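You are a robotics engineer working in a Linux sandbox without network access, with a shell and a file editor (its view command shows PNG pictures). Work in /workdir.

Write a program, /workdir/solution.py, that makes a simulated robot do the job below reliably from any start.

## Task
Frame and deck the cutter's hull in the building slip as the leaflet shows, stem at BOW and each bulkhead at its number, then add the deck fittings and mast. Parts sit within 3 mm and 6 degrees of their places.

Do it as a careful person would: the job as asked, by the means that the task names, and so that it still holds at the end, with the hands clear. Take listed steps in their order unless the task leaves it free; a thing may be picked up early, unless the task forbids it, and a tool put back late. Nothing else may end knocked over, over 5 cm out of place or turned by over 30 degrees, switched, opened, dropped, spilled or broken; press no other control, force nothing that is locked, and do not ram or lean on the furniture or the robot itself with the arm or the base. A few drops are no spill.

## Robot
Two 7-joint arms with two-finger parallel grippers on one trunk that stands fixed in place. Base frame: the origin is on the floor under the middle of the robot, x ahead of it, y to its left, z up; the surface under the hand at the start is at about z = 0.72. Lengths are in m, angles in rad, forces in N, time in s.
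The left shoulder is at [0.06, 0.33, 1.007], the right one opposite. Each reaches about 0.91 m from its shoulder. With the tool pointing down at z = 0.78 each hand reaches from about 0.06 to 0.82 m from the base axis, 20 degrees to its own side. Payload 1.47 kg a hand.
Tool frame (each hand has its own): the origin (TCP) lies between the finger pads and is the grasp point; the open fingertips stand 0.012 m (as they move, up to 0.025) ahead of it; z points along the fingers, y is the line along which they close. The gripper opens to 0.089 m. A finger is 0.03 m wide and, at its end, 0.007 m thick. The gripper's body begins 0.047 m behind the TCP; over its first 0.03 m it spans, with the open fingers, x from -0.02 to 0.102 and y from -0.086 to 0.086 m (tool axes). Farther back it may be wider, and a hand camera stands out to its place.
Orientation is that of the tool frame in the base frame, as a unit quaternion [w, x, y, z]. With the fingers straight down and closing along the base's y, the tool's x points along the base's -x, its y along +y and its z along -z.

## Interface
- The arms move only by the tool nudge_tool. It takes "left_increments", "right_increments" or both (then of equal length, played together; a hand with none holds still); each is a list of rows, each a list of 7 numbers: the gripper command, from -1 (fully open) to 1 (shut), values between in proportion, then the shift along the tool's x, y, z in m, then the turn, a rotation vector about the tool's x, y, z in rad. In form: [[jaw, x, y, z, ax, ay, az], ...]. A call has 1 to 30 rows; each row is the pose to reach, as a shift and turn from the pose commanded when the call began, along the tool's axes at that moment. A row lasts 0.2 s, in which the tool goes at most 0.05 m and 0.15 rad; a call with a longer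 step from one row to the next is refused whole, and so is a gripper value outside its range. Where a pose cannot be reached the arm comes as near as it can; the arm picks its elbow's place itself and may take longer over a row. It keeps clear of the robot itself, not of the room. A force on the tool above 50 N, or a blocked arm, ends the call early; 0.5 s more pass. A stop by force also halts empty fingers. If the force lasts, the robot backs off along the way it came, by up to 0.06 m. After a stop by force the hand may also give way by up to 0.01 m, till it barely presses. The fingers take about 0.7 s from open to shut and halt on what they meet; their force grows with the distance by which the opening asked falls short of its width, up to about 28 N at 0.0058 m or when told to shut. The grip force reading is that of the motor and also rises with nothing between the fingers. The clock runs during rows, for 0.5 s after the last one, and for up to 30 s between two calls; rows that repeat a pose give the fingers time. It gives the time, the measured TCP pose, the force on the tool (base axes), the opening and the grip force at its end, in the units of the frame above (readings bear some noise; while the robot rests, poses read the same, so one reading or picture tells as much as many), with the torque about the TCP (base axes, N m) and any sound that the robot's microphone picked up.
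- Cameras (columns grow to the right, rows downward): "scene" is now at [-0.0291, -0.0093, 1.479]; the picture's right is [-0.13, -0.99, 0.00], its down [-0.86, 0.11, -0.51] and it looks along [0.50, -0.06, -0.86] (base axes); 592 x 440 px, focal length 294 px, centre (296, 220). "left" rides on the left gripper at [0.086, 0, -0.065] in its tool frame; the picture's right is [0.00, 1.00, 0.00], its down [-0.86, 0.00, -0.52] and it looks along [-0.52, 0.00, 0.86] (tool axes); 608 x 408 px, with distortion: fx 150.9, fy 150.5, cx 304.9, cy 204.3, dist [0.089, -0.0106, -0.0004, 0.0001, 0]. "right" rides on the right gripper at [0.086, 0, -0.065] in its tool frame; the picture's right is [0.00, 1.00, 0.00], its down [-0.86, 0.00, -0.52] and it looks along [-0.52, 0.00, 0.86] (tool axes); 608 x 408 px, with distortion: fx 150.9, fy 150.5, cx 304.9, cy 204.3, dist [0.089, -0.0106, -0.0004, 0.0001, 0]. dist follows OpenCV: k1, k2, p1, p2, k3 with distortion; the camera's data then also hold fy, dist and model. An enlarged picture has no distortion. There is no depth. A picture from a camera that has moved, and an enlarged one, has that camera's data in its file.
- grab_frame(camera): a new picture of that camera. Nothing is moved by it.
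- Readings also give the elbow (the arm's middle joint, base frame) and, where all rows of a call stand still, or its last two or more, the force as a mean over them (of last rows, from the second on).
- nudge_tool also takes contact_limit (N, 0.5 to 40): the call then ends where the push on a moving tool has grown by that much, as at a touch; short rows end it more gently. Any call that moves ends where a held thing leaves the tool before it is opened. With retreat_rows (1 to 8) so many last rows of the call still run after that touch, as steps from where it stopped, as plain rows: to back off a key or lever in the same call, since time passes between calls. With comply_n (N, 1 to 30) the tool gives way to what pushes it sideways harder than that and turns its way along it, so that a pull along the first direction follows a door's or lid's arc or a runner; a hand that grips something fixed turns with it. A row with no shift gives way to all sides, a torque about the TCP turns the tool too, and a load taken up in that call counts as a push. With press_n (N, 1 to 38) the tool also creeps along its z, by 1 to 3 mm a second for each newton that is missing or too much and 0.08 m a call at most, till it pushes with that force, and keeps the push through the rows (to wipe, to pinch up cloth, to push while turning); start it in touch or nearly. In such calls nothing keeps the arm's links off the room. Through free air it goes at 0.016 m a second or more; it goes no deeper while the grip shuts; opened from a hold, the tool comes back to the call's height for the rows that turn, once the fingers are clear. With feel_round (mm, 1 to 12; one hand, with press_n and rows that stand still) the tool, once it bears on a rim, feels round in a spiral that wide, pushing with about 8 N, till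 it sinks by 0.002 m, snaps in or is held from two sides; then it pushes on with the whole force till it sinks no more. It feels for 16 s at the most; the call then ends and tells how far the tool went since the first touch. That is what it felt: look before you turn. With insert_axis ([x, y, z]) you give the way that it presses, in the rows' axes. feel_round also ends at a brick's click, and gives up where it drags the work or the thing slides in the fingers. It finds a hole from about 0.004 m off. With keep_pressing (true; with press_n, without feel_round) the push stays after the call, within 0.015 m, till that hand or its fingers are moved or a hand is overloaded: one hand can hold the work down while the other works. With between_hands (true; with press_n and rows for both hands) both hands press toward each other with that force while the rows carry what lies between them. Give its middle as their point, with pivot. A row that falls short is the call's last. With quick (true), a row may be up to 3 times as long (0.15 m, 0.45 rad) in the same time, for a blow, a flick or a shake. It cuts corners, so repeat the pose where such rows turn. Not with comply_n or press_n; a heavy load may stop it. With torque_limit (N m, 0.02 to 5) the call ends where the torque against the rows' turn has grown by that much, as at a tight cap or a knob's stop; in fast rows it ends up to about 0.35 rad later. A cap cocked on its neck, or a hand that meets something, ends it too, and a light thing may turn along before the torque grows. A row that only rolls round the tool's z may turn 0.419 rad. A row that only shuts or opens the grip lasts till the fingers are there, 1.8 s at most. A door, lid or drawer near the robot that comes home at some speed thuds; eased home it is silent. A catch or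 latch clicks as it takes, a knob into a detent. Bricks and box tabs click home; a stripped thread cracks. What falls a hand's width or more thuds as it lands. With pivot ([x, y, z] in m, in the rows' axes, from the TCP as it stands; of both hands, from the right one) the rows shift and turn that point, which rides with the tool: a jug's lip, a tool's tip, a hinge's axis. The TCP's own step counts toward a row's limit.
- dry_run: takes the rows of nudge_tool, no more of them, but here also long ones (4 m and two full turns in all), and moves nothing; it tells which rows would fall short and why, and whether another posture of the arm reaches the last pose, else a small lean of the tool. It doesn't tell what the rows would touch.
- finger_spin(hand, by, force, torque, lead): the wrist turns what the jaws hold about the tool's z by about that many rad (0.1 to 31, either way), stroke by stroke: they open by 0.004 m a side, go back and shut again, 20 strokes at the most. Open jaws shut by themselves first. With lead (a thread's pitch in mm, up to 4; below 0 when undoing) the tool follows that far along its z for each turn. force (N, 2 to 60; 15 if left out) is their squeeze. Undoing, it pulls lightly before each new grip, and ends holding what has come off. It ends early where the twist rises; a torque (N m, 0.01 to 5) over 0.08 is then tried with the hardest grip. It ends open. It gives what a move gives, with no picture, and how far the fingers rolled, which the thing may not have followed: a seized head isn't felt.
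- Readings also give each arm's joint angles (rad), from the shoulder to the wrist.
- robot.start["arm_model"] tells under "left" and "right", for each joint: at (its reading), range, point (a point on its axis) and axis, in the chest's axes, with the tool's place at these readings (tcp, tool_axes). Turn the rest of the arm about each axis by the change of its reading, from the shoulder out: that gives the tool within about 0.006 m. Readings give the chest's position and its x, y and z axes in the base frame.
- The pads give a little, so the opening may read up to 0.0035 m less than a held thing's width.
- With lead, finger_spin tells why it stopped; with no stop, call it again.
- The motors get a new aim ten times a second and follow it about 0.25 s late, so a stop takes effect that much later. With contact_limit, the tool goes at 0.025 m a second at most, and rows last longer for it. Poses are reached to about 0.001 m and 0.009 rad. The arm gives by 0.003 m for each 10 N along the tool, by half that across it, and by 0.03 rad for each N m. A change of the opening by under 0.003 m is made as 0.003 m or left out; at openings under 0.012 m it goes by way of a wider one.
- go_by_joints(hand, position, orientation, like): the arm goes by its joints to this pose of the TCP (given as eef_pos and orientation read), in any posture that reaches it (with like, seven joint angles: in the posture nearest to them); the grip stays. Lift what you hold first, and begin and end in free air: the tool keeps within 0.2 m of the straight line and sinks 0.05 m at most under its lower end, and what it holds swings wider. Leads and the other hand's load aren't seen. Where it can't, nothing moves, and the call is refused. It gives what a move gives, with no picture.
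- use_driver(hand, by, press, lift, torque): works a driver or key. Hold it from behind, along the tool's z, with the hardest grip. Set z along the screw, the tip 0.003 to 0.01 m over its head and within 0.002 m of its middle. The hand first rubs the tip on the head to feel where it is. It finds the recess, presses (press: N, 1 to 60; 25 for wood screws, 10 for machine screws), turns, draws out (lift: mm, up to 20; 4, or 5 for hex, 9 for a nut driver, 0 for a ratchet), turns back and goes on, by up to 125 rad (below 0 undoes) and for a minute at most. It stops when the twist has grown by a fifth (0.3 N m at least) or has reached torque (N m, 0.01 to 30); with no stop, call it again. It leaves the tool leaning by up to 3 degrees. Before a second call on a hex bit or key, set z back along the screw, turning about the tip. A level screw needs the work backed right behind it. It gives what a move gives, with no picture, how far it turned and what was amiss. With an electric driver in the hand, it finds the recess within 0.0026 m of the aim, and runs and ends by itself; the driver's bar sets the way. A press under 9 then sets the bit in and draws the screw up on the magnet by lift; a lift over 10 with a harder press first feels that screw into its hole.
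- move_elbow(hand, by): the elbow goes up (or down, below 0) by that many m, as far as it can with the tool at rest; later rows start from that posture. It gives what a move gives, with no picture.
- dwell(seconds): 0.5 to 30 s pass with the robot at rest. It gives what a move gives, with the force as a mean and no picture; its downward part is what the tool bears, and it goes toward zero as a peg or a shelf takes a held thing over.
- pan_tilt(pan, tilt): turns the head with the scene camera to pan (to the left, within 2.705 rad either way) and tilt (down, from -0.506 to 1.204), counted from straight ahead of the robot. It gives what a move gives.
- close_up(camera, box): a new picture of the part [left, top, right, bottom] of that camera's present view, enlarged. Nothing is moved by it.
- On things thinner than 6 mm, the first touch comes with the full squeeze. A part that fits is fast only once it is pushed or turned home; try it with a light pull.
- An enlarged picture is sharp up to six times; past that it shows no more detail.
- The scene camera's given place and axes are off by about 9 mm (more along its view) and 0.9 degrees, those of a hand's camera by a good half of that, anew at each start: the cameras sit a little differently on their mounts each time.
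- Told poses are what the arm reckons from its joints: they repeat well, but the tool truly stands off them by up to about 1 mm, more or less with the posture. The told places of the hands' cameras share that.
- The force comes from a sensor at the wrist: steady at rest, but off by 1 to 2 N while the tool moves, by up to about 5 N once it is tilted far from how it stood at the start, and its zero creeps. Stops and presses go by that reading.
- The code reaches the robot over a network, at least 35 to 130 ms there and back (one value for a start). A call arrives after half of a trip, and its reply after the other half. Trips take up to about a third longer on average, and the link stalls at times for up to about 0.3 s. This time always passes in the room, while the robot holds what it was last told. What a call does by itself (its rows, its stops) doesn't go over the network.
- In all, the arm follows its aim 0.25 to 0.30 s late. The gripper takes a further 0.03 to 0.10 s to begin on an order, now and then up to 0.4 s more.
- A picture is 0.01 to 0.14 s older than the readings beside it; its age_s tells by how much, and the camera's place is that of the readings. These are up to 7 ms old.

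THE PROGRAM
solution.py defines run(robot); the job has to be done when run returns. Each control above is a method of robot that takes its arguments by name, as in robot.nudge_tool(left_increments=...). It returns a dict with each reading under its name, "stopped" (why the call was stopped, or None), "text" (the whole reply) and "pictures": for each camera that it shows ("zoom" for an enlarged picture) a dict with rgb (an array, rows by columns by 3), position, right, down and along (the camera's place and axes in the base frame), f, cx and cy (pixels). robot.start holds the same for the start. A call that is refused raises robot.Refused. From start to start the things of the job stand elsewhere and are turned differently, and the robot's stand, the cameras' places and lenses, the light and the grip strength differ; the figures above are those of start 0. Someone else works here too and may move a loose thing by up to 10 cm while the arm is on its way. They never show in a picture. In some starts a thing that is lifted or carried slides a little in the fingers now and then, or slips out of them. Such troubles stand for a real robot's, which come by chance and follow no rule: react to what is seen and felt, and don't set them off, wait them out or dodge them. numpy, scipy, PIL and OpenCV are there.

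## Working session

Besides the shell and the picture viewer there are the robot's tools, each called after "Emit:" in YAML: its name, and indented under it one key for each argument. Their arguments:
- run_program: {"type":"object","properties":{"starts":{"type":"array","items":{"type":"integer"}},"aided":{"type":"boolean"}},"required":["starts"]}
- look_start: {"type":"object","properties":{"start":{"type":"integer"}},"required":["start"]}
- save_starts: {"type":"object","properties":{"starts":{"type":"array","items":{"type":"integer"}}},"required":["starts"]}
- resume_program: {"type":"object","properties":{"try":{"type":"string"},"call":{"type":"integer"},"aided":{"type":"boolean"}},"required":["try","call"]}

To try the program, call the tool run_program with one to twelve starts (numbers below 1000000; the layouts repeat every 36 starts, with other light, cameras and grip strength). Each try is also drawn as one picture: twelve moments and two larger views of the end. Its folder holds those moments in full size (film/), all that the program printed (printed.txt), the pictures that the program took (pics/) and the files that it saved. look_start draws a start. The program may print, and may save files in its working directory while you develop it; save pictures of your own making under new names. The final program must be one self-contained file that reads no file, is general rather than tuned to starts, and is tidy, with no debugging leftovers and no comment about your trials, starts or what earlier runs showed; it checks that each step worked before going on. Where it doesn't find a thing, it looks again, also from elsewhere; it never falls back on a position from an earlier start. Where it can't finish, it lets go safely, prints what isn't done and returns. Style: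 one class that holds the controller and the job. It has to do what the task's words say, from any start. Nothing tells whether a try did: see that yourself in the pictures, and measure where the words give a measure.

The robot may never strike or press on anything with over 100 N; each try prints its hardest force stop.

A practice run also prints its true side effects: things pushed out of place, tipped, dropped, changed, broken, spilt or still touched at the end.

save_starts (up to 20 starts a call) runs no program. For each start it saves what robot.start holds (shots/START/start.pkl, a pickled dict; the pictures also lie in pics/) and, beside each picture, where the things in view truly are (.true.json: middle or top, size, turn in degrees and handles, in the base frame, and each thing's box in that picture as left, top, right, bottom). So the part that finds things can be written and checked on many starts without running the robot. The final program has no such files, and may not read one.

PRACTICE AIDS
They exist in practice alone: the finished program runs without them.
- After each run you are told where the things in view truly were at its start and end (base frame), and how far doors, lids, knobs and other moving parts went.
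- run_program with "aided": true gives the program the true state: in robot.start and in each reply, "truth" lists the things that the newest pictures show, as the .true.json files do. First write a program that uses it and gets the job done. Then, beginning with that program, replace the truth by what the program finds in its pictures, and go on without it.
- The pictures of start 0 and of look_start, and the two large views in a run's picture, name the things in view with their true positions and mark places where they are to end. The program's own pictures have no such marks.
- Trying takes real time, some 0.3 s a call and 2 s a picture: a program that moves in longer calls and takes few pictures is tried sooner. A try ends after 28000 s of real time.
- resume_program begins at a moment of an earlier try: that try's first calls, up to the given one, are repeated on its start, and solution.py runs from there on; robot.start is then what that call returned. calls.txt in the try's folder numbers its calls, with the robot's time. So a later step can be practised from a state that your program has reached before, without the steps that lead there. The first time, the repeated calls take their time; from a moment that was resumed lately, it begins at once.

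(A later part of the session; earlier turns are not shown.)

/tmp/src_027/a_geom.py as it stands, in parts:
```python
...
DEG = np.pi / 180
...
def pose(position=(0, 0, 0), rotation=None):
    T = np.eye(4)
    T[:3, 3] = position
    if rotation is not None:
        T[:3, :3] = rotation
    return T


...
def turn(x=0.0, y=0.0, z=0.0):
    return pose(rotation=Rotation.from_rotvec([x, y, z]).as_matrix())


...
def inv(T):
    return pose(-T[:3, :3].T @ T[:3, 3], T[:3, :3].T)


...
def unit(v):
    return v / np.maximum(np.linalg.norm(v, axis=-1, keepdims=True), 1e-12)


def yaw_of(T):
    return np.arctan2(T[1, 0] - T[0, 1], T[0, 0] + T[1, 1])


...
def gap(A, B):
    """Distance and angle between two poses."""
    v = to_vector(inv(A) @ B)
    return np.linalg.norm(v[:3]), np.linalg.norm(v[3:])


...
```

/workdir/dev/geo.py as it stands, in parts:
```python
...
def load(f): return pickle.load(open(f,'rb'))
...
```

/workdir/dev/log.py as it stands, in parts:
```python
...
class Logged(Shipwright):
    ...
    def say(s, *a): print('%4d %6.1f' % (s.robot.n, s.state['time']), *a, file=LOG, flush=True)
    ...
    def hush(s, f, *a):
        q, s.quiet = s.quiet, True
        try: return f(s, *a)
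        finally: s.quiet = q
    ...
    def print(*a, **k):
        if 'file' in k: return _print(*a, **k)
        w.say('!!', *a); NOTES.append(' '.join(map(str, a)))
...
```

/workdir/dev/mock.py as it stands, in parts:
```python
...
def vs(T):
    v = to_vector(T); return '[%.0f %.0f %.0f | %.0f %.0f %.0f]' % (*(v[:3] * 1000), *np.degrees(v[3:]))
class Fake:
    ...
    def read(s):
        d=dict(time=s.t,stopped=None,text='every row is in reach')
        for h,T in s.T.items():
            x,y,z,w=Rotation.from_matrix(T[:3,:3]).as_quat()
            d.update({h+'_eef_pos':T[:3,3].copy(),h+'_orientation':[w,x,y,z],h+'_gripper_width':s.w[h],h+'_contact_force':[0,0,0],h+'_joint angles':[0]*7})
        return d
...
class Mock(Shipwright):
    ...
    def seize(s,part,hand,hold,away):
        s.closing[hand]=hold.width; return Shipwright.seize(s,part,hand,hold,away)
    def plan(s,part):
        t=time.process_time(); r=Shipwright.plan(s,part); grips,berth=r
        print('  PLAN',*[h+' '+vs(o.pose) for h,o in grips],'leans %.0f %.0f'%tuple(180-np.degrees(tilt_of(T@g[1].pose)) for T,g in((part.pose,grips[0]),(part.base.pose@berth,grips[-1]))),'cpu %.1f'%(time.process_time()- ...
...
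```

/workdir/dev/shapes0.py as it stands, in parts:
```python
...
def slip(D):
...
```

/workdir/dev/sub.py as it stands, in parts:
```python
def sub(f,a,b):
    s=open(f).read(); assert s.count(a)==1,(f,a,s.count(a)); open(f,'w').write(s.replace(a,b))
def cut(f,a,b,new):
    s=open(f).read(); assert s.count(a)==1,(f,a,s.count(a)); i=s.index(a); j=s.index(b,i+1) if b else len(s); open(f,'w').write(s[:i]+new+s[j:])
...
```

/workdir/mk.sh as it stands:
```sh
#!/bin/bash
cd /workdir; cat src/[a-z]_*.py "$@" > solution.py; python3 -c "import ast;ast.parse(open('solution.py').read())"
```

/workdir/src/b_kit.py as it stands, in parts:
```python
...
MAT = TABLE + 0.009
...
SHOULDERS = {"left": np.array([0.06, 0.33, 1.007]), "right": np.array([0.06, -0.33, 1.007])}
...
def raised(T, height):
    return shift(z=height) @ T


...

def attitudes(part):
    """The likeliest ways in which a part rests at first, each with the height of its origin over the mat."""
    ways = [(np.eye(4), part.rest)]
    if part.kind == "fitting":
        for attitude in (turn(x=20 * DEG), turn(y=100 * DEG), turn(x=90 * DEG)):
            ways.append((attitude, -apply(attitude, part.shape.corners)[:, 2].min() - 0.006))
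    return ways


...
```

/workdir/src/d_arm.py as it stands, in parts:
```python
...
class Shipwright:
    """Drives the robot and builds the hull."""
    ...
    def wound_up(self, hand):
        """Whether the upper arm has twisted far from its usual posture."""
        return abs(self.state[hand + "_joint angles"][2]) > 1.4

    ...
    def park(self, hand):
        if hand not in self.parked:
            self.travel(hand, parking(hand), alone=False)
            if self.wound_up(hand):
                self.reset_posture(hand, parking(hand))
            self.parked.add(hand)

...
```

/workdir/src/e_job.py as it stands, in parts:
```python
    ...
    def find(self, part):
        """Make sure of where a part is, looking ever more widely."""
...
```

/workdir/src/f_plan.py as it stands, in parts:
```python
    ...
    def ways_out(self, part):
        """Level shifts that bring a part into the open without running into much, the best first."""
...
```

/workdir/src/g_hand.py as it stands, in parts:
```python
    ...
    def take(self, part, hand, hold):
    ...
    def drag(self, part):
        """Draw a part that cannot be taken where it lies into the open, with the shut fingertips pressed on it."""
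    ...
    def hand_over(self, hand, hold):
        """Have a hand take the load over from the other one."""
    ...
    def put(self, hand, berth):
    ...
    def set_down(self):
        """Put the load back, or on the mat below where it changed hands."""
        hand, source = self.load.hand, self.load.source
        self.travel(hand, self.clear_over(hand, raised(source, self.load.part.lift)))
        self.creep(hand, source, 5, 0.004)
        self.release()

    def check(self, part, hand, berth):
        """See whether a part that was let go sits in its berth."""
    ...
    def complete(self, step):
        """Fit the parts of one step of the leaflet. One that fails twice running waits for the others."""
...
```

```bash
cd /workdir && cat src/g_hand.py; sed -n 105,118p src/b_kit.py
```

```text
    # ------------------------------------------------------------ handling

    def around(self, shape, T, tool, reach=0.11):
        """Corners of a part, drawn in to within a reach of a tool pose."""
        return np.clip(apply(T, shape.corners), tool[:3, 3] - reach, tool[:3, 3] + reach)

    def seize(self, part, hand, hold, away, beyond=0.0):
        """Close a hand on a part, coming straight from a pose away from it and going a little beyond
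        the hold. Gives the part as the hand's load."""
        pick = part.pose @ hold.pose
        start = away(pick, gap(self.aim[hand], pick)[0])
        self.opening[hand] = hold.opening
        self.move(hand, start, step=0.01)
        self.settle(hand)
        there = self.creep(hand, away(pick, -beyond), 6, 0.004) < 0.003 + beyond
        if there:
            self.grip(hand, 0)
        if not there or not max(0.003, hold.width - 0.004) < self.width(hand) < hold.width + 0.003:
            self.grip(hand, hold.opening)
            self.creep(hand, start, 12, 0.005)
            raise Setback(f"the fingers did not {'close on' if there else 'get to'} the {part.name}")
        slide = to_vector(inv(self.tool(hand)) @ pick) * (1, 0, 1, 0, 1, 0)
        return SimpleNamespace(part=part, hand=hand, hold=hold, width=self.width(hand), source=self.aim[hand],
                               held=from_vector(slide) @ inv(hold.pose))

    def take(self, part, hand, hold):
        pick = part.pose @ hold.pose
        views = self.look_twice(hand, backed_off(pick, 0.05), self.around(part.shape, part.pose, pick))
        found = self.refit(part, views, loosely(part.shape, 2))
        part.sure = False
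        if found.worst < (0.45 if part.haunts else 0.55):
            raise Setback(f"the {part.name} is not where it was")
        part.pose = found.pose
        part.haunts.append(part.pose)
        self.load = self.seize(part, hand, hold, backed_off, 0.0018)
        self.creep(hand, raised(self.aim[hand], part.lift), 12, 0.005)

    def drag(self, part):
        """Draw a part that cannot be taken where it lies into the open, with the shut fingertips pressed on it."""
        for way in self.ways_out(part) if part.haunts or not part.racked else []:
            for hand, T in islice(self.presses(part, way), 3):
                self.clear_for(hand)
                if self.can_reach(hand, withdrawn(T, 0.08), T, way @ T):
                    self.opening[hand], part.sure = 0, False
                    self.travel(hand, withdrawn(T, 0.08))
                    self.creep(hand, withdrawn(T, -0.004), 3, 0.004)
                    pressed = raised(self.tool(hand), -0.0015)
                    self.follow(hand, [pressed] * 2)
                    self.creep(hand, way @ pressed, 10, 0.004)
                    part.pose = self.tool(hand) @ inv(pressed) @ part.pose
                    return self.move(hand, withdrawn(self.aim[hand], 0.08), step=0.008)
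        raise Setback(f"there is no way to take the {part.name}")

    def hand_over(self, hand, hold):
        """Have a hand take the load over from the other one."""
        load, part = self.load, self.load.part
        self.meet(hand, hold)
        self.open_up(hand)
        self.travel(hand, withdrawn(part.pose @ hold.pose, 0.075), alone=False)
        views = [self.picture(side, self.around(part.shape, part.pose, self.tool(side) @ shift(z=ahead)), 0.015)
                 for side, ahead in ((hand, 0.075), (load.hand, 0))]
        found = best([self.refit(part, views, (slide, 1, slide, twist, 1.5 * slide, twist), pivot=inv(load.held))
                      for slide, twist in ((1.5, 1.5), (5, 1.5), (3, 5))])
        part.pose, load.held = found.pose, inv(self.tool(load.hand)) @ found.pose
        self.load = self.seize(part, hand, hold, withdrawn)
        lowest = min(apply(part.pose, part.shape.corners)[:, 2].min(), lowest_of_hand(self.aim[hand], hold.opening))
        self.load.source = raised(self.aim[hand], MAT + 0.002 - lowest)
        try:
            self.grip(load.hand, load.hold.opening)
        finally:
            self.move(load.hand, withdrawn(self.aim[load.hand], 0.07), step=0.008)

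    def sight_base(self, part, views, guess, doubt=None, pivot=None):
        """Where the part that another goes onto stands in some views, by its own edges and, unless they
        have play, by those of the parts on it. The hull may lean in the slip."""
        base = part.base
        members = [base] + [other for other in self.parts if other.done and other.base is base and part.kind != "frame"]
        shape = joined([(member.shape, (member.place - base.place)[:3, 3]) for member in members])
        if doubt is None:
            doubt, pivot = loosely(shape, 1) * (1, 1, 1, 0, 1, 1) + (0, 0, 0, 1.2, 0, 0), inv(base.place)
        return fit(views, shape, guess, doubt, self.bodies(*members), pivot)

    def post_lookout(self, hand, T):
        """Bring the other hand to where its camera sees the face of the plate that a hand holds at a pose."""
        other, posts, cloud = OTHER[hand], [], self.cloud()
        target = T[:3, 3] - 0.03 * UP
        for azimuth in np.arange(0, 360, 15) * DEG:
            away = np.array([np.cos(azimuth), np.sin(azimuth), 0])
            facing = abs(away @ T[:3, 1])
            for distance, swing in product((0.36, 0.42, 0.5), (0, -0.5, 0.5)):
                post = pointing_down((0, 0, 0), azimuth + swing) @ turn(y=-25 * DEG)
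                post[:3, 3] = target + distance * (0.82 * away + 0.57 * UP) - post[:3, :3] @ MOUNT[:3, 3]
                side = (post[1, 3] - T[1, 3]) * np.sign(SHOULDERS[other][1])
                if facing > 0.3 and side > 0.1 and ease(other, post) > 0.03 and room(post, OPEN, cloud) > 0.018:
                    posts.append((facing - 2 * distance - 0.2 * abs(swing) + min(side, 0.2), len(posts), post))
        for _, _, post in sorted(posts, reverse=True)[:8]:
            if self.can_reach(other, post):
                self.opening[other] = OPEN
                return self.travel(other, post, alone=False)

    def line_up(self, hand, berth):
        """Hover over a berth, and see where it is and how the part sits in the fingers.
        Gives the tool pose at which the part is home."""
        load, part, origin = self.load, self.load.part, self.load.part.base.pose
        for _ in range(4):
            goal = origin @ berth
            T = goal @ inv(load.held)
            points = np.vstack([self.around(part.shape, P, T) for P in (part.pose, goal)])
            views = [self.picture(hand, points, 0.012)]
            origin = self.sight_base(part, views, origin).pose
            if OTHER[hand] not in self.parked:
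                points = np.vstack([apply(P, part.shape.corners) for P in (part.pose, goal)])
                views.append(self.picture(OTHER[hand], np.r_[points, points - 0.04 * UP], 0.015))
                seen = self.sight_base(part, views[1:], origin, (1.5, 1.5, 1.5, 0.2, 0.2, 0.2), berth)
                views[1].camera = origin @ inv(seen.pose) @ views[1].camera
            guess = views[0].tool @ load.held
            found = best([self.refit(part, views, (slide, 0.3, slide, 0.7, 1.5 * slide, 1), guess, pivot=inv(load.held))
                          for slide in (1, 5)])
            load.held, part.pose = inv(views[0].tool) @ found.pose, found.pose
            T = origin @ berth @ inv(load.held)
            hover = raised(T, part.entry + 0.005)
            distance, angle = gap(hover, self.aim[hand])
            self.move(hand, raised(hover, max(0, self.aim[hand][2, 3] - hover[2, 3])), hover, step=0.01)
            self.settle(hand)
            if distance < 0.004 and angle < 2 * DEG:
                break
        return T

    def lower(self, hand, T, caught):
        """Feel a part down to a tool pose. Where it meets something, it gives way to a push from the side,
        or else tries a little to each side. Tells whether the part is down, or caught in its berth."""
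        rest, lowest = self.force(hand), np.inf
        offset = np.zeros(3)
        for _ in range(30):
            left = self.creep(hand, raised(pose(offset) @ T, 0.0007), 4)
            push = (self.force(hand) - rest) * (1, 1, 0)
            pushed = np.linalg.norm(push) > 1.2 and np.linalg.norm(offset) < 0.003
            if left < 0.002 or lowest - 0.001 < left < caught and not pushed:
                return True
            if pushed:
                offset = offset + push / SIDE_STIFFNESS + 0.0002 * unit(push)
            if left < lowest - 0.001:
                lowest, centre, steps = left, offset, dithers()
            if not pushed and left > caught:
                step = next(steps, None)
                if step is None:
                    break
                offset = centre + self.slip.pose[:3, :3] @ step
            self.move(hand, raised(self.aim[hand], 0.002), raised(pose(offset) @ T, left + 0.003), step=0.002)
        return left < caught

    def put(self, hand, berth):
        part = self.load.part
        T = part.base.pose @ berth @ inv(self.load.held)
        self.travel(hand, raised(T, part.entry + 0.005 + sag(self.load)))
        self.post_lookout(hand, raised(T, part.entry))
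        for _ in range(3):
            T = self.line_up(hand, berth)
            if self.lower(hand, T, part.caught):
                return self.release()
            self.move(hand, raised(self.aim[hand], part.entry + 0.005 - (self.aim[hand] - T)[2, 3]), step=0.005)
        raise Setback(f"the {part.name} does not go in")

    def release(self):
        load, self.load = self.load, None
        self.grip(load.hand, load.hold.opening)
        self.move(load.hand, backed_off(self.aim[load.hand], 0.05), step=0.008)

    def set_down(self):
        """Put the load back, or on the mat below where it changed hands."""
        hand, source = self.load.hand, self.load.source
        self.travel(hand, self.clear_over(hand, raised(source, self.load.part.lift)))
        self.creep(hand, source, 5, 0.004)
        self.release()

    def check(self, part, hand, berth):
        """See whether a part that was let go sits in its berth."""
        goal = part.base.pose @ berth
        over = raised(self.aim[hand], 0.2 * np.ptp(part.shape.corners[:, 0]))
        views = self.look_twice(hand, over, self.around(part.shape, goal, self.aim[hand], 0.2))
        seen = self.sight_base(part, views, part.base.pose).pose @ berth
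        found = self.refit(part, views, loosely(part.shape, 1.5), seen)
        miss = to_vector(inv(seen) @ found.pose)
        miss[2] = max(miss[2], 0)
        part.sure = found.worst > 0.5
        part.done = part.sure and np.linalg.norm(miss[:3]) < 0.0024 and np.linalg.norm(miss[3:]) < 3.5 * DEG
        part.pose = goal if part.done else found.pose

    def true_up(self):
        """See whether the hull stands upright in the slip; if it leans, right it by the stem head."""
        keel, deck = self.parts[0], self.parts[-1].base
        hand, hold = min(product(SHOULDERS, stem_holds()), key=lambda grip: strain(grip[0], keel.pose @ grip[1].pose))
        pick = keel.pose @ hold.pose
        for _ in range(4):
            views = self.look_twice(hand, raised(pick, 0.12), self.around(self.slip.shape, self.slip.pose, pick, 0.15))
            slip = self.refit(self.slip, views, loosely(self.slip.shape, 1)).pose
            found = self.refit(deck, views, (1, 2, 1, 1.2, 0.3, 0.3), slip @ deck.place)
            if abs((inv(slip) @ found.pose)[1, 3]) < 0.0015:
                return
            self.opening[hand] = hold.opening
            self.move(hand, raised(pick, 0.04), step=0.01)
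            if self.creep(hand, pick, 6, 0.004) < 0.003:
                self.grip(hand, 0)
                self.grip(hand, hold.opening)
            self.move(hand, raised(pick, 0.04), step=0.008)
        raise Setback("the hull leans in the slip")

    # ------------------------------------------------------------ the job

    def install(self, part):
        """Make one try at fitting a part."""
        grips = []
        try:
            if self.load:
                self.set_down()
            for other in self.parts:
                if not other.sure and (other is part or other.haunts):
                    self.find(other)
            for hand in SHOULDERS:
                if hand != self.busy or self.wound_up(hand):
                    self.park(hand)
            grips, berth = self.plan(part)
            if not grips:
                return self.drag(part)
            self.take(part, *grips[0])
            for hand, hold in grips[1:]:
                self.hand_over(hand, hold)
            self.put(grips[-1][0], berth)
            self.check(part, grips[-1][0], berth)
        except (Setback, self.robot.Refused) as setback:
            print(f"Setback: {setback}.")
            self.busy = None
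        part.setbacks += [hold for _, hold in grips]

    def complete(self, step):
        """Fit the parts of one step of the leaflet. One that fails twice running waits for the others."""
        for part in 4 * step:
            for _ in range(2):
                if not part.done:
                    self.install(part)
        if not all(part.done for part in step):
            raise Setback("a part could not be fitted")

    def stand_clear(self):
        """Put down what is held, and take both hands away."""
        for _ in range(3):
            with suppress(Setback, self.robot.Refused):
                if self.load:
                    self.set_down()
                for hand in SHOULDERS:
                    self.park(hand)

    def build(self):
        try:
            self.prepare()
            for step in self.steps:
                self.complete(step)
            self.true_up()
            print("The hull is framed, decked and fitted out.")
        except (Setback, self.robot.Refused) as setback:
            print(f"Stopped: {setback}. Not fitted: {[part.name for part in self.parts if not part.done]}")
        finally:
            self.stand_clear()


def run(robot):
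    Shipwright(robot).build()
                 [(np.c_[pane, 17.2 - 0.381 * np.abs(pane[:, 1])],
                   unit(np.array([0, 0.381 * np.sign(pane[0, 1]), 1])), "pane") for pane in panes])


def stringer_model():
    return model([block(165, 3, -10, 0, "red")])


def mast_model():
    return model([prism("z", circle(0, 0, 5.03), 0, 88, "yellow", edges=["side"]),
                  prism("z", circle(0, 0, 4.12), 88, 136.3, "yellow", edges=["side"], flare=1.22),
                  prism("z", circle(0, 0, 4.12), 136.3, 157.5)])
```

```bash
cd /workdir && cat dev/log.py dev/e10.py dev/mock.py dev/t51.py dev/t53.py dev/sub.py dev/lint.py dev/t49.py; ls
```

```text
# ---- development wrapper: logs and pictures
import pickle, time, traceback, sys
np.set_printoptions(suppress=True, linewidth=200, precision=4, legacy='1.25')
def vs(T):
    v = to_vector(T); return '[%.2f %.2f %.2f | %.2f %.2f %.2f]' % (*(v[:3] * 1000), *np.degrees(v[3:]))
LOG = open('log.txt', 'w')
class Spy:
    """counts calls"""
    def __init__(s, robot): s._r = robot; s.n = 0; s.start = robot.start; s.Refused = robot.Refused; s.truth = None
    def __getattr__(s, name):
        f = getattr(s._r, name)
        def g(**k):
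            s.n += 1; r = s.last = f(**k)
            if r.get('truth'): s.truth = r['truth']
            return r
        return g
class Logged(Shipwright):
    npic = 0
    def say(s, *a): print('%4d %6.1f' % (s.robot.n, s.state['time']), *a, file=LOG, flush=True)
    def follow(s, hand, path, **o):
        try:
            ok = Shipwright.follow(s, hand, path, **o)
        finally:
            st = s.state
            if st['stopped']: s.say('   STOP', hand, st['stopped'][:75], 'F', s.force(hand), 'w', s.width(hand))
            if 'sound' in st['text'] or 'thud' in st['text']: s.say('   TEXT', [l for l in st['text'].split('\n') if 'sound' in l or 'thud' in l])
        if not ok and not s.state['stopped']: s.say('   SHORT', hand, vs(inv(path[-1]) @ s.tool(hand)), vs(path[-1]), s.state[hand + '_joint angles'], [l for l in s.state['text'].split('\n') if 'row' in l or 'reach' in l])
        return ok
    def picture(s, hand, points, margin=0.006):
        v = Shipwright.picture(s, hand, points, margin); s.npic += 1; v.n = s.npic; v.hand = hand; v.width = s.width(hand); v.items = []
        d = {k: x for k, x in vars(v).items() if k not in ('image', 'fingers', 'maps', 'items', 'masked')}
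        d['rgb'] = cv2.imencode('.jpg', v.rgb, [1, 97, cv2.IMWRITE_JPEG_SAMPLING_FACTOR, cv2.IMWRITE_JPEG_SAMPLING_FACTOR_444])[1]
        d['poses'] = {p.name: p.pose for p in [s.slip, *s.parts]}; d['mat'] = s.mat.get(hand); d['hands'] = [(s.width(h), s.tool(h)) for h in SHOULDERS]
        pickle.dump(d, open('v%03d.pkl' % v.n, 'wb'))
        return v
    quiet = False
    def refit(s, part, views, doubt, guess=None, **more):
        g = part.pose if guess is None else guess
        f = Shipwright.refit(s, part, views, doubt, guess, **more)
        if not s.quiet:
            s.say('   fit', part.name, 'v%s' % [v.n for v in views], 'd', vs(inv(g) @ f.pose), 'sh %.2f/%.2f n %d' % (f.share, f.worst, f.count), 'sd', ' '.join('%.2f' % x for x in np.sqrt(np.diag(f.covariance)) / ([MM] * 3 + [DEG] * 3)))
            pickle.dump((part.name, [v.n for v in views], g, f.pose, doubt, more), FITS); FITS.flush()
        return f
    def sight_base(s, part, views, guess, doubt=None, pivot=None):
        f = Shipwright.sight_base(s, part, views, guess, doubt, pivot)
        s.say('   base', part.base.name, 'v%s' % [v.n for v in views], 'd', vs(inv(guess) @ f.pose), 'sh %.2f/%.2f n %d' % (f.share, f.worst, f.count), 'sd', ' '.join('%.2f' % x for x in np.sqrt(np.diag(f.covariance)) / ([MM] * 3 + [DEG] * 3)))
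        pickle.dump((part.base.name, [v.n for v in views], guess, f.pose, doubt, {'base_of': part.name}), FITS); FITS.flush(); return f
    def hush(s, f, *a):
        q, s.quiet = s.quiet, True
        try: return f(s, *a)
        finally: s.quiet = q
    def calibrate(s, hand): s.hush(Shipwright.calibrate, hand); s.say('calibrated', hand, vs(s.correction[hand]), vs(s.slip.pose))
    def recognise(s, part, views): s.hush(Shipwright.recognise, part, views)
    def settle_on(s, part, T): Shipwright.settle_on(s, part, T); s.say('found', part.name, vs(part.pose))
    def make_out(s, part, views, *a):
        t = time.process_time(); F = s.hush(Shipwright.make_out, part, views, *a); f = F[0]
        s.say('make_out', part.name, 'v%s' % [v.n for v in views], vs(f.pose), 'tilt %.0f sh %.2f/%.2f n %d col %.2f' % (np.degrees(tilt_of(f.pose)), f.share, f.worst, f.count, f.colouring), 'cpu %.0f' % (time.process_time() - t))
        pickle.dump((part.name, [v.n for v in views], None, f.pose, None, {}), FITS); FITS.flush(); return F
    def can_reach(s, hand, *goals):
        r = Shipwright.can_reach(s, hand, *goals)
        if not r: s.say('   cannot reach', hand, vs(goals[-1]), 'ease %.3f' % ease(hand, goals[-1]), s.robot.last['text'][:260].replace('\n', ' '))
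        return r
    def plan(s, part):
        t = time.process_time(); r = Shipwright.plan(s, part); grips, berth = r
        if not grips: s.say('NOPLAN', part.name, vs(inv(s.slip.pose) @ part.pose)); return r
        s.say('PLAN', part.name, *[h + ' ' + vs(o.pose) for h, o in grips], 'leans %.0f %.0f' % tuple(180 - np.degrees(tilt_of(T @ g[1].pose)) for T, g in ((part.pose, grips[0]), (part.base.pose @ berth, grips[-1]))), 'cpu %.1f' % (time.process_time() - t)); return r
    def drag(s, part):
        T = part.pose; t = time.process_time(); Shipwright.drag(s, part); s.say('DRAG', part.name, (part.pose - T)[:3, 3] * 1000, 'lean %.0f' % (180 - np.degrees(tilt_of(s.aim[s.busy]))), 'cpu %.0f' % (time.process_time() - t))
    def meet(s, hand, hold):
        Shipwright.meet(s, hand, hold); T = s.load.part.pose; s.say('MEET', vs(T), 'leans %.0f %.0f' % tuple(180 - np.degrees(tilt_of(T @ P)) for P in (inv(s.load.held), hold.pose)))
    def seize(s, part, hand, hold, *a):
        r = Shipwright.seize(s, part, hand, hold, *a); s.say('   seized', part.name, hand, 'w %.1f' % (r.width * 1000), 'F', s.force(hand)); return r
    def creep(s, hand, goal, limit, step=0.002):
        r = Shipwright.creep(s, hand, goal, limit, step); s.say('   creep left %.2f' % (r * 1000), 'F', s.force(hand), 'w %.1f' % (s.width(hand) * 1000)); return r
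    def check(s, part, hand, berth):
        Shipwright.check(s, part, hand, berth); s.say('CHECK', part.name, part.done, vs(inv(part.base.pose @ berth) @ part.pose))
    def true_up(s): s.say('===== true up'); s.dump(); Shipwright.true_up(s)
    def install(s, part):
        s.say('=====', part.name, *[np.round(s.state[h + '_joint angles'], 1) for h in SHOULDERS]); s.load or s.dump(); Shipwright.install(s, part)
    def dump(s):
        keys = ('pose', 'sure', 'done', 'haunts')
        pickle.dump(dict(parts={p.name: {k: getattr(p, k) for k in keys} for p in [s.slip, *s.parts]}, **{k: getattr(s, k) for k in ('aim', 'opening', 'correction', 'mat', 'busy', 'racks', 'parked')}), open('state%04d.pkl' % s.robot.n, 'wb'))
    def restore(s, file):
        d = pickle.load(open(file, 'rb'))
        for p in [s.slip, *s.parts]: vars(p).update(d['parts'][p.name])
        del d['parts']; vars(s).update(d)
NOTES = []
FITS = open('fits.pkl', 'wb')
_print = print
def run(robot):
    global print
    w = Logged(Spy(robot))
    def print(*a, **k):
        if 'file' in k: return _print(*a, **k)
        w.say('!!', *a); NOTES.append(' '.join(map(str, a)))
    try: main(w)
    except Setback as e: print('GAVE UP', e)
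    except Exception: print(traceback.format_exc()[-500:])
    _print(' '.join(NOTES)[-600:]); _print('done', sum(p.done for p in w.parts), 'calls', w.robot.n, 'time', w.state['time'], 'cpu', round(time.process_time()))
def main(w): w.build()
def restore_text(s, text):
    import base64, zlib
    d = pickle.loads(zlib.decompress(base64.b64decode(text)))
    for p in [s.slip, *s.parts]: vars(p).update(d['parts'][p.name])
    del d['parts']; vars(s).update(d)
Logged.restore_text = restore_text
# practice only: let go of parts on the way, to exercise the recovery
SHARE = 0.6
def main(w):
    import zlib
    rng = np.random.default_rng(zlib.crc32(w.lens['left']['rgb'].tobytes())); todo = {p.name for p in w.parts if rng.random() < SHARE}; plain = w.follow; out = []
    def follow(hand, path, **o):
        L = w.load
        if L and L.hand == hand and L.part.name in todo and sys._getframe(1).f_code.co_name == 'travel' and len(path) > 5:
            todo.remove(L.part.name); k = 1 + int(rng.random() ** 1.3 * (min(len(path), 28) - 3))
            rows = [[1.0 if i < k else 1 - 2 * (L.width + 0.006) / OPEN, *r] for i, r in enumerate(increments(w.aim[hand], path[:k + 2]))]
            w.state = w.robot.nudge_tool(**{hand + '_increments': rows}); w.aim[hand] = w.tool(hand)
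            w.say('DROP', L.part.name, '%d/%d' % (k, len(path)), vs(inv(w.slip.pose) @ w.tool(hand) @ L.held)); L.part.dropped = True
            return plain(hand, [w.aim[hand]] * 2)
        return plain(hand, path, **o)
    w.follow = follow
    w.prepare()
    for step in w.steps:
        for p in step:
            if p.base is w.slip or p.base.done:
                for _ in range(6):
                    if not p.done: w.install(p)
                if not p.done:
                    out.append(p.name); w.say('LOST', p.name)
                    with suppress(Setback): w.load and w.set_down()
                    if not p.sure: p.pose, p.haunts = None, []
    with suppress(Setback): w.true_up()
    w.stand_clear(); NOTES[:] = ['drops %d lost %s' % (sum(hasattr(p, 'dropped') for p in w.parts), out)]
# kinematic mock: no pictures; checks logic, clearances and route choices
import sys,glob,pickle,time
exec(''.join(open(f).read() for f in sorted(glob.glob('/workdir/src/[a-z]_*.py'))))
np.set_printoptions(suppress=True,linewidth=200,precision=4,legacy='1.25')
def vs(T):
    v = to_vector(T); return '[%.0f %.0f %.0f | %.0f %.0f %.0f]' % (*(v[:3] * 1000), *np.degrees(v[3:]))
class Fake:
    class Refused(Exception): pass
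    def __init__(s,aim):
        s.T=dict(aim); s.w={h:OPEN for h in aim}; s.t=0; s.n=0; s.start=s.read(); s.owner=None
    def read(s):
        d=dict(time=s.t,stopped=None,text='every row is in reach')
        for h,T in s.T.items():
            x,y,z,w=Rotation.from_matrix(T[:3,:3]).as_quat()
            d.update({h+'_eef_pos':T[:3,3].copy(),h+'_orientation':[w,x,y,z],h+'_gripper_width':s.w[h],h+'_contact_force':[0,0,0],h+'_joint angles':[0]*7})
        return d
    def grab_frame(s,camera): return dict(pictures={camera:None})
    def nudge_tool(s,**k):
        s.n+=1
        for h in SHOULDERS:
            rows=k.get(h+'_increments')
            if rows:
                assert 1<=len(rows)<=30
                T0=s.T[h]; last=T0
                for r in rows:
                    T=T0@from_vector(r[1:]); d,a=gap(last,T); assert d<=.0501 and a<=.1501,(d,a); last=T; s.T[h]=T
                    w=(1-r[0])/2*OPEN; s.w[h]=w if w>0 else s.owner.closing[h]
                    s.owner.audit(h)
                s.t+=.2*len(rows)+.5
        return s.read()
    def dry_run(s,**k): return s.read()
    def go_by_joints(s,hand,position,orientation,like):
        w,x,y,z=orientation; s.T[hand]=pose(position,Rotation.from_quat([x,y,z,w]).as_matrix()); return s.read()
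class Mock(Shipwright):
    verbose=True
    def __init__(s,file):
        d=pickle.load(open(file,'rb')); r=Fake(d['aim']); Shipwright.__init__(s,r); r.owner=s; s.closing={}
        for p in [s.slip,*s.parts]: vars(p).update(d['parts'][p.name])
        del d['parts']; vars(s).update(d); s.P={p.name:p for p in s.parts}; s.worst={}; s.cur=None; s._c=None
    def audit(s,h):
        r=s.robot; T=r.T[h]; w=r.w[h]
        fr=sys._getframe(); names=[]
        while fr: names.append(fr.f_code.co_name); fr=fr.f_back
        key='/'.join([n for n in names[::-1] if n in('park','take','hand_over','put','check','set_down','look_twice','seize','post_lookout','line_up','lower','release','travel','open_up','find','true_up','inspect')])
        c=s.cloud(s.cur) if s.cur else s.cloud()
        o=OTHER[h]; vals=dict(env=room(T,w,c),hands=room(T,w,apply(r.T[o],hand_points(r.w[o]))),ease=ease(h,T),floor=lowest_of_hand(T,w)-MAT+.003)
        if s.load and s.load.hand!=h and 'seize' not in key: vals['load']=room(T,w,apply(s.load.part.pose,s.load.part.shape.skin[::3]))
        if not s.load and s.cur and 'seize' not in key and 'release' not in key: vals['own']=room(T,w,apply(s.cur.pose,s.cur.shape.skin[::3]))
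        for k,v in vals.items():
            if v<(.0025 if k!='ease' else .005) and v<s.worst.get((key,h,k),1): s.worst[key,h,k]=v
    def picture(s,hand,points,margin=.006):
        T=s.tool(hand); return SimpleNamespace(tool=T,camera=T@MOUNT)
    def refit(s,part,views,doubt,guess=None,**more):
        return SimpleNamespace(pose=part.pose if guess is None else guess,share=.9,worst=.9,count=500,covariance=np.eye(6)*1e-8)
    def seize(s,part,hand,hold,away):
        s.closing[hand]=hold.width; return Shipwright.seize(s,part,hand,hold,away)
    def plan(s,part):
        t=time.process_time(); r=Shipwright.plan(s,part); grips,berth=r
        print('  PLAN',*[h+' '+vs(o.pose) for h,o in grips],'leans %.0f %.0f'%tuple(180-np.degrees(tilt_of(T@g[1].pose)) for T,g in((part.pose,grips[0]),(part.base.pose@berth,grips[-1]))),'cpu %.1f'%(time.process_time()-t)); return r
    def meet(s, hand, hold):
        Shipwright.meet(s, hand, hold); T = s.load.part.pose; print('  MEET', vs(T), 'leans %.0f %.0f' % tuple(180 - np.degrees(tilt_of(T @ P)) for P in (inv(s.load.held), hold.pose)))
    def install(s,part):
        print('==',part.name,'tilt %.0f'%np.degrees(tilt_of(part.pose)) if part.pose is not None else None); s.cur=part; s.worst={}; t=s.robot.t
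        Shipwright.install(s,part)
        for k,v in s.worst.items(): print('     tight',*k,'%.1f'%(v*1000))
        if not part.done: print('     NOT DONE')
if __name__=='__main__':
    m=Mock(sys.argv[1]); print({p.name:len(p.holds) for p in m.parts})
    for p in m.parts:
        if p.pose is not None and not p.done: m.install(p)
        elif p.pose is None: print('unknown',p.name)
    print(m.robot.n,m.robot.t)
# why no plan
import re
exec(open('/workdir/dev/mock.py').read().split("if __name__")[0])
def case(spec):
    run,name=spec.split(':')[:2]; which=int(spec.split(':')[2]) if spec.count(':')>1 else 0
    d='/workdir/runs/'+run; lines=open(d+'/log.txt').read().split('\n'); name=name.replace('b','bulkhead ') if re.fullmatch(r'b\d',name) else name
    i=[i for i,l in enumerate(lines) if ' NOPLAN '+name in l][which]; n=int(lines[i].split()[0])
    f=max(x for x in glob.glob(d+'/state*.pkl') if int(x[-8:-4])<=n); s=Mock(f); p=[q for q in s.parts if q.name.startswith(name)][0]
    v=[float(x) for x in re.search(r'\[(.*?)\]',lines[i]).group(1).replace('|','').split()]; p.pose=s.slip.pose@from_vector(np.r_[np.array(v[:3])*MM,np.array(v[3:])*DEG]); p.sure=True
    return s,p
if __name__=='__main__':
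  for spec in sys.argv[1:]:
    s,p=case(spec); T=p.pose; print('==',spec,vs(T))
    corners = apply(T, p.shape.corners); floor = np.clip(corners[:, 2].min(), TABLE, MAT); out=[]
    for h in p.holds:
        tool=T@h.pose
        if tool[2,2]<-.45:
            low=lowest_of_hand(tool,h.opening)-floor
            r=min((min(room(P,h.opening,apply(o.pose,o.shape.skin[::3]),.02) for P in (tool,backed_off(tool,.03))),o.name) for o in [s.slip,*s.parts] if o is not p and o.pose is not None)
            out.append((min(low-.001,r[0]-.0003),h.family,'lean %.0f low %.1f room %.1f %s strain %.1f %.1f'%(180-np.degrees(tilt_of(tool)),low*1e3,r[0]*1e3,r[1],*[strain(k,tool,p.lift) for k in SHOULDERS])))
    for o in sorted(out,key=lambda o:-o[0])[:4]: print('   ',o[1],o[2])
exec(open('/workdir/dev/t52.py').read().split("if __name__=='__main__':\n    if sys.argv[1]=='list'")[0])
specs=[]
for d in sorted(glob.glob('/workdir/runs/027_*')):
    seen={}
    for l in open(d+'/log.txt'):
        m=re.search(r'NOPLAN (bulkhead \d|transom)',l)
        if m:
            k=seen[m.group(1)]=seen.get(m.group(1),-1)+1
            if k==0: specs.append('%s:%s:%d'%(d.split('/')[-1],m.group(1),k))
for spec in specs[int(sys.argv[1])::2]:
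    s,p=case(spec); old=p.holds; row=[]
    A=range(-75,91,15)
    V=dict(al=(A,[0,-20,20,-40,40],[0]),al2=(A,[0,-25,25],[0]),alt=(A,[0,-25,25],[0,-18,18]))
    for k,v in V.items():
        new=rim_holds(p.shape,*v); p.holds=old+new; t=time.time(); c=s.costs(p,p.pose,p.lift); r=next(s.routes(p),None); row.append('%s %d/%d %s %.0fs'%(k,(c.min(0)<30).sum(),len(p.holds),len(r[0]) if r else '-',time.time()-t))
    print(spec[4:].replace('bulkhead ','b'),*row,sep='  ',flush=True)
def sub(f,a,b):
    s=open(f).read(); assert s.count(a)==1,(f,a,s.count(a)); open(f,'w').write(s.replace(a,b))
def cut(f,a,b,new):
    s=open(f).read(); assert s.count(a)==1,(f,a,s.count(a)); i=s.index(a); j=s.index(b,i+1) if b else len(s); open(f,'w').write(s[:i]+new+s[j:])
A,B,V,C,D,E,F,G=['/workdir/src/'+n+'.py' for n in 'a_geom b_kit c_vision c_with_scan d_arm e_job f_plan g_hand'.split()]; L='/workdir/dev/log.py'
# undefined / unused names in a built file
import sys, ast, dis, builtins, types, re
src=open(sys.argv[1] if len(sys.argv)>1 else '/workdir/solution.py').read()
code=compile(src,'s','exec'); G={}; exec(code,G)
used=set(); attrs=set()
def walk(c):
    for i in dis.get_instructions(c):
        if i.opname in('LOAD_GLOBAL','LOAD_NAME'):
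            used.add(i.argval)
            if i.argval not in G and not hasattr(builtins,i.argval) and i.opname=='LOAD_GLOBAL': print('undefined',i.argval,'in',c.co_name)
        if i.opname in('LOAD_ATTR','LOAD_METHOD'): attrs.add(i.argval)
    for k in c.co_consts:
        if isinstance(k,types.CodeType): walk(k)
walk(code)
print('unused globals',[n for n in G if n not in used and not n.startswith('__') and n!='run'])
S=G['Shipwright']; print('unused methods',[n for n in vars(S) if n not in attrs and not n.startswith('__')])
own=set(re.findall(r'self\.(\w+)(?:\[[^=]*\])? *=[^=]',src))|set(vars(S))
print('unknown self attrs',sorted(set(re.findall(r'self\.(\w+)',src))-own))
print('long lines',[k+1 for k,l in enumerate(src.split('\n')) if len(l)>120])
# unused locals/args
for f in ast.walk(ast.parse(src)):
    if isinstance(f,ast.FunctionDef):
        st={n.id for n in ast.walk(f) if isinstance(n,ast.Name) and isinstance(n.ctx,ast.Store)}|{a.arg for a in f.args.args}
        ld={n.id for n in ast.walk(f) if isinstance(n,ast.Name) and isinstance(n.ctx,ast.Load)}
        if st-ld-{'_','self'}: print('unused local',f.name,st-ld-{'_','self'})
# t49.py run : one line for each dropped part
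import sys,glob,re
for d in sorted(glob.glob('/workdir/runs/%s_start*'%sys.argv[1]),key=lambda s:int(s.split('start')[1])):
    cur=None; rec={}
    for l in open(d+'/log.txt'):
        m=re.match(r'\s*(\d+)\s+[\d.]+\s+(.*)',l)
        if not m: continue
        t=m[2]
        if t.startswith('====='): cur=t[6:].split('[')[0].strip(); rec.setdefault(cur,[]); continue
        if cur is None: continue
        k={'DROP':'*','NOPLAN':'n','DRAG':'D','MEET':'h','LOST':' LOST'}.get(t.split()[0])
        if t.startswith('CHECK'): k='+' if 'True' in t else 'x'
        if t.startswith('!!'):
            k=next((c for w,c in (('slipped','s'),('turned','t'),('not get to','g'),('not close','c'),('not found','?'),('no way','N'),('not go in','i'),('not where','w'),('cannot meet','M'),('cannot get','R')) if w in t),'!')
        if k: rec[cur].append(k)
    print(d.split('_')[-1],'; '.join('%s %s'%(k.replace('bulkhead ','b').replace(' stringer','')[:5],''.join(v).replace('*s','*')) for k,v in rec.items() if ''.join(v) not in('+','')))
dev
mk.sh
mont.py
pics
runs
shots
solution.py
src
start0
tab.py
```

```bash
cd /workdir && cat > /tmp/ed2.py <<'EOF'
exec(open('/workdir/dev/sub.py').read())
sub(G,'''        for way in self.ways_out(part) if part.haunts or not part.racked else []:
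''','''        part.misses = 0
        for way in [] if on_stand(part) else self.ways_out(part):
''')
sub(G,'''                    self.opening[hand], part.sure = 0, False
''','''                    self.opening[hand], part.sure, self.slip.sure = 0, False, False
                    part.drags.append((part.pose, unit(way[:3, 3])))
''')
sub(G,'''        self.load = self.seize(part, hand, hold, backed_off, 0.0018)
''','''        part.misses += 1
        self.load = self.seize(part, hand, hold, backed_off, 0.0018)
        part.misses = 0
''')
cut(G,'''    def install(self, part):''','''    def complete(''','''    def take_stock(self, part):
        """Make sure of where a part is, and of all else that may have moved."""
        if not self.slip.sure:
            self.follow_board()
        for other in 2 * self.parts:
            if not other.sure and other.pose is not None:
                with suppress(Setback):
                    self.find(other)
        if not part.sure:
            self.find(part)

    def install(self, part):
        """Make one try at fitting a part."""
        grips = []
        try:
            if self.load:
                self.set_down()
            self.take_stock(part)
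            for hand in SHOULDERS:
                if hand != self.busy or self.wound_up(hand):
                    self.park(hand)
            grips, berth = ([], None) if part.misses > 2 and not on_stand(part) else self.plan(part)
            if not grips:
                return self.drag(part)
            self.take(part, *grips[0])
            for hand, hold in grips[1:]:
                self.hand_over(hand, hold)
            self.put(grips[-1][0], berth)
            self.check(part, grips[-1][0], berth)
        except (Setback, self.robot.Refused) as setback:
            print(f"Setback: {setback}.")
            self.busy = None
        self.slip.sure &= part.done
        part.setbacks += [hold for _, hold in grips]

''')
sub(G,"for part in 4 * step:","for part in 6 * step:")
sub(B,'''def attitudes(part):''','''def on_stand(part):
    return part.stood is not None and gap(raised(part.stood, part.rest), part.pose)[0] < 0.008


def attitudes(part):''')
sub(F,'''        for azimuth in np.arange(0, 360, 15) * DEG:
            snags = 0
''','''        in_vain = [direction for start, direction in part.drags if gap(start, part.pose)[0] < 0.015]
        for azimuth in np.arange(0, 360, 15) * DEG:
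            snags = 0.3 * sum(direction @ turn(z=azimuth)[:3, 0] > 0.8 for direction in in_vain)
''')
sub(L,"keys = ('pose', 'sure', 'done', 'haunts')","keys = ('pose', 'sure', 'done', 'haunts', 'stood')")
sub(L,"'busy', 'racks', 'parked'","'busy', 'parked'")
sub(L,"    def true_up(s):","""    def follow_board(s):
        T = s.slip.pose; t = time.process_time(); Shipwright.follow_board(s); s.say('BOARD', vs(inv(T) @ s.slip.pose), 'v%d' % s.npic, 'cpu %.0f' % (time.process_time() - t))
    def review(s, part, views):
        was = [p for p in s.parts if p.sure]; s.hush(Shipwright.review, part, views); s.say('REVIEW unsure', [p.name for p in was if not p.sure])
    def true_up(s):""")
M='/workdir/dev/mock.py'
sub(M,"        del d['parts']; vars(s).update(d); s.P=","""        if 'racks' in d:
            first=pickle.load(open(min(glob.glob(os.path.dirname(file)+'/state*.pkl')),'rb'))['parts']; s.slip.sure=True
            for p in s.parts:
                T=first[p.name]['pose']
                if p.stand and T is not None: p.stood=pose((*T[:2,3],MAT))@turn(z=yaw_of(T))
        del d['parts']; vars(s).update(d); s.P=""")
sub(M,"import sys,glob,pickle,time","import sys,glob,pickle,time,os")
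sub(M,"""    def seize(s,part,hand,hold,away):
        s.closing[hand]=hold.width; return Shipwright.seize(s,part,hand,hold,away)""","""    def seize(s,part,hand,hold,*a):
        s.closing[hand]=hold.width; return Shipwright.seize(s,part,hand,hold,*a)
    def sight_base(s,part,views,guess,*a): return SimpleNamespace(pose=guess)
    def follow_board(s): s.slip.sure=True""")
EOF
python3 /tmp/ed2.py && ./mk.sh && python3 dev/lint.py; ls runs | tail -30; ls runs/024_start0 | grep state | head -3; nproc
```

```text
unused globals []
unused methods []
unknown self attrs []
long lines [522, 530, 541, 597, 638, 917, 1586, 1612, 1632, 1645, 1670, 1722, 1733]
023_start32
023_start35
023_start5
023_start9
024_start0
024_start12
024_start15
024_start23
024_start26
024_start29
024_start3
024_start32
024_start35
024_start5
024_start8
024_start9
025_start9
026_start9
027_start1
027_start10
027_start11
027_start13
027_start14
027_start16
027_start2
027_start35
027_start4
027_start5
027_start6
027_start7
state0156.pkl
state0200.pkl
state0221.pkl
2
```

```bash
cd /workdir && export OMP_NUM_THREADS=1 && (time python3 dev/mock.py runs/024_start0/state0156.pkl > /tmp/m0.txt 2>&1) 2>&1 | grep real & cd /workdir && OMP_NUM_THREADS=1 python3 dev/mock.py $(ls runs/024_start15/state*.pkl | head -1) > /tmp/m1.txt 2>&1; wait; cat /tmp/m0.txt | cut -c1-170; grep -v PLAN /tmp/m1.txt | cut -c1-170
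```

```text
real	1m3.538s
{'keel': 58, 'bulkhead 1': 1932, 'bulkhead 2': 1252, 'bulkhead 3': 1376, 'bulkhead 4': 1676, 'bulkhead 5': 1846, 'bulkhead 6': 1428, 'bulkhead 7': 1230, 'bulkhead 8': 100
== keel tilt 0
  PLAN left [10 0 67 | 180 0 0] leans 0 0 cpu 0.2
== bulkhead 1 tilt 0
  PLAN right [-0 -26 5 | 127 127 0] leans 0 0 cpu 1.1
== bulkhead 2 tilt 1
  PLAN left [-0 -26 5 | 127 127 0] leans 1 0 cpu 0.7
== bulkhead 3 tilt 1
  PLAN left [-0 31 5 | 127 127 0] leans 1 0 cpu 0.4
== bulkhead 4 tilt 0
  PLAN left [-0 31 5 | 127 127 0] leans 0 0 cpu 0.5
== bulkhead 5 tilt 0
  PLAN left [-0 26 5 | 127 127 0] leans 0 0 cpu 0.5
== bulkhead 6 tilt 0
  PLAN left [-0 26 5 | 127 127 0] leans 0 0 cpu 0.5
== bulkhead 7 tilt 0
  PLAN left [-0 26 5 | 127 127 0] leans 0 0 cpu 0.5
== bulkhead 8 tilt 1
  PLAN left [-0 26 5 | 127 127 0] leans 1 0 cpu 0.5
== bulkhead 9 tilt 0
  PLAN left [-0 26 5 | 127 127 0] leans 0 0 cpu 0.6
== transom tilt 1
  PLAN left [-0 26 5 | 127 127 0] leans 1 0 cpu 0.7
     tight put/release left env 1.5
== port stringer tilt 1
  PLAN left [20 0 19 | 180 0 0] leans 1 0 cpu 1.2
     tight put/lower left env 1.0
     tight put/release left env 1.0
== starboard stringer tilt 0
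  PLAN left [-132 0 19 | 180 0 0] leans 0 0 cpu 1.6
     tight put/lower left env 1.0
     tight put/release left env 1.0
== aft deck tilt 1
  PLAN right [30 33 20 | 0 180 0] leans 1 0 cpu 0.2
     tight put/lower right env -0.1
     tight put/release right env 0.5
== fore deck tilt 1
  PLAN right [-68 38 20 | 180 0 0] leans 1 0 cpu 0.1
     tight take/seize/seize right env 2.5
     tight put/lower right env -0.1
     tight put/release right env 0.8
== windlass tilt 0
  PLAN right [-0 -0 27 | 0 180 0] leans 0 0 cpu 1.5
== grating tilt 0
  PLAN right [0 0 26 | 180 0 0] leans 0 0 cpu 2.6
     tight put/lower right env 1.9
== skylight tilt 29
  PLAN left [6 -0 33 | -0 -165 -0] leans 14 15 cpu 3.9
== companion tilt 0
  PLAN left [0 0 31 | 180 0 0] leans 0 0 cpu 3.7
== mast tilt 0
  PLAN right [-0 0 163 | 166 69 0] leans 0 0 cpu 2.1
549 1091.299999999998
{'keel': 58, 'bulkhead 1': 1932, 'bulkhead 2': 1252, 'bulkhead 3': 1376, 'bulkhead 4': 1676, 'bulkhead 5': 1846, 'bulkhead 6': 1428, 'bulkhead 7': 1230, 'bulkhead 8': 100
== keel tilt 1
     tight take/look_twice/travel right ease 4.3
     tight take/seize/seize right ease 4.3
== bulkhead 1 tilt 0
== bulkhead 2 tilt 1
  MEET [560 -48 854 | -0 0 -20] leans 30 30
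== bulkhead 3 tilt 1
== bulkhead 4 tilt 1
     tight put/lower left env 1.9
     tight put/release left env 1.7
== bulkhead 5 tilt 0
  MEET [561 -46 834 | -0 0 0] leans 30 30
== bulkhead 6 tilt 0
== bulkhead 7 tilt 0
== bulkhead 8 tilt 1
== bulkhead 9 tilt 0
== transom tilt 1
     tight put/release left env 1.5
== port stringer tilt 1
     tight put/lower right env 1.0
     tight put/release right env 1.0
== starboard stringer tilt 1
     tight put/lower right env 1.0
     tight put/release right env 1.0
== aft deck tilt 1
     tight take/seize/seize right env 2.1
     tight put/lower right env -0.1
     tight put/release right env 0.5
== fore deck tilt 0
     tight take/seize/seize right env 1.8
     tight put/lower right env -0.1
     tight put/release right env 0.8
== windlass tilt 108
  MEET [561 -43 863 | 106 -105 36] leans 38 38
  MEET [561 -38 939 | 90 -0 0] leans 90 90
     tight take/seize/seize right floor -7.0
     tight take right floor -2.0
     tight hand_over/seize/seize left hands 1.5
== grating tilt 14
     tight take/seize/seize right floor 1.9
== skylight tilt 0
     tight put/lower right env 1.9
== companion tilt 23
     tight put/lower right env 1.9
== mast tilt 1
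596 1205.4000000000024
```

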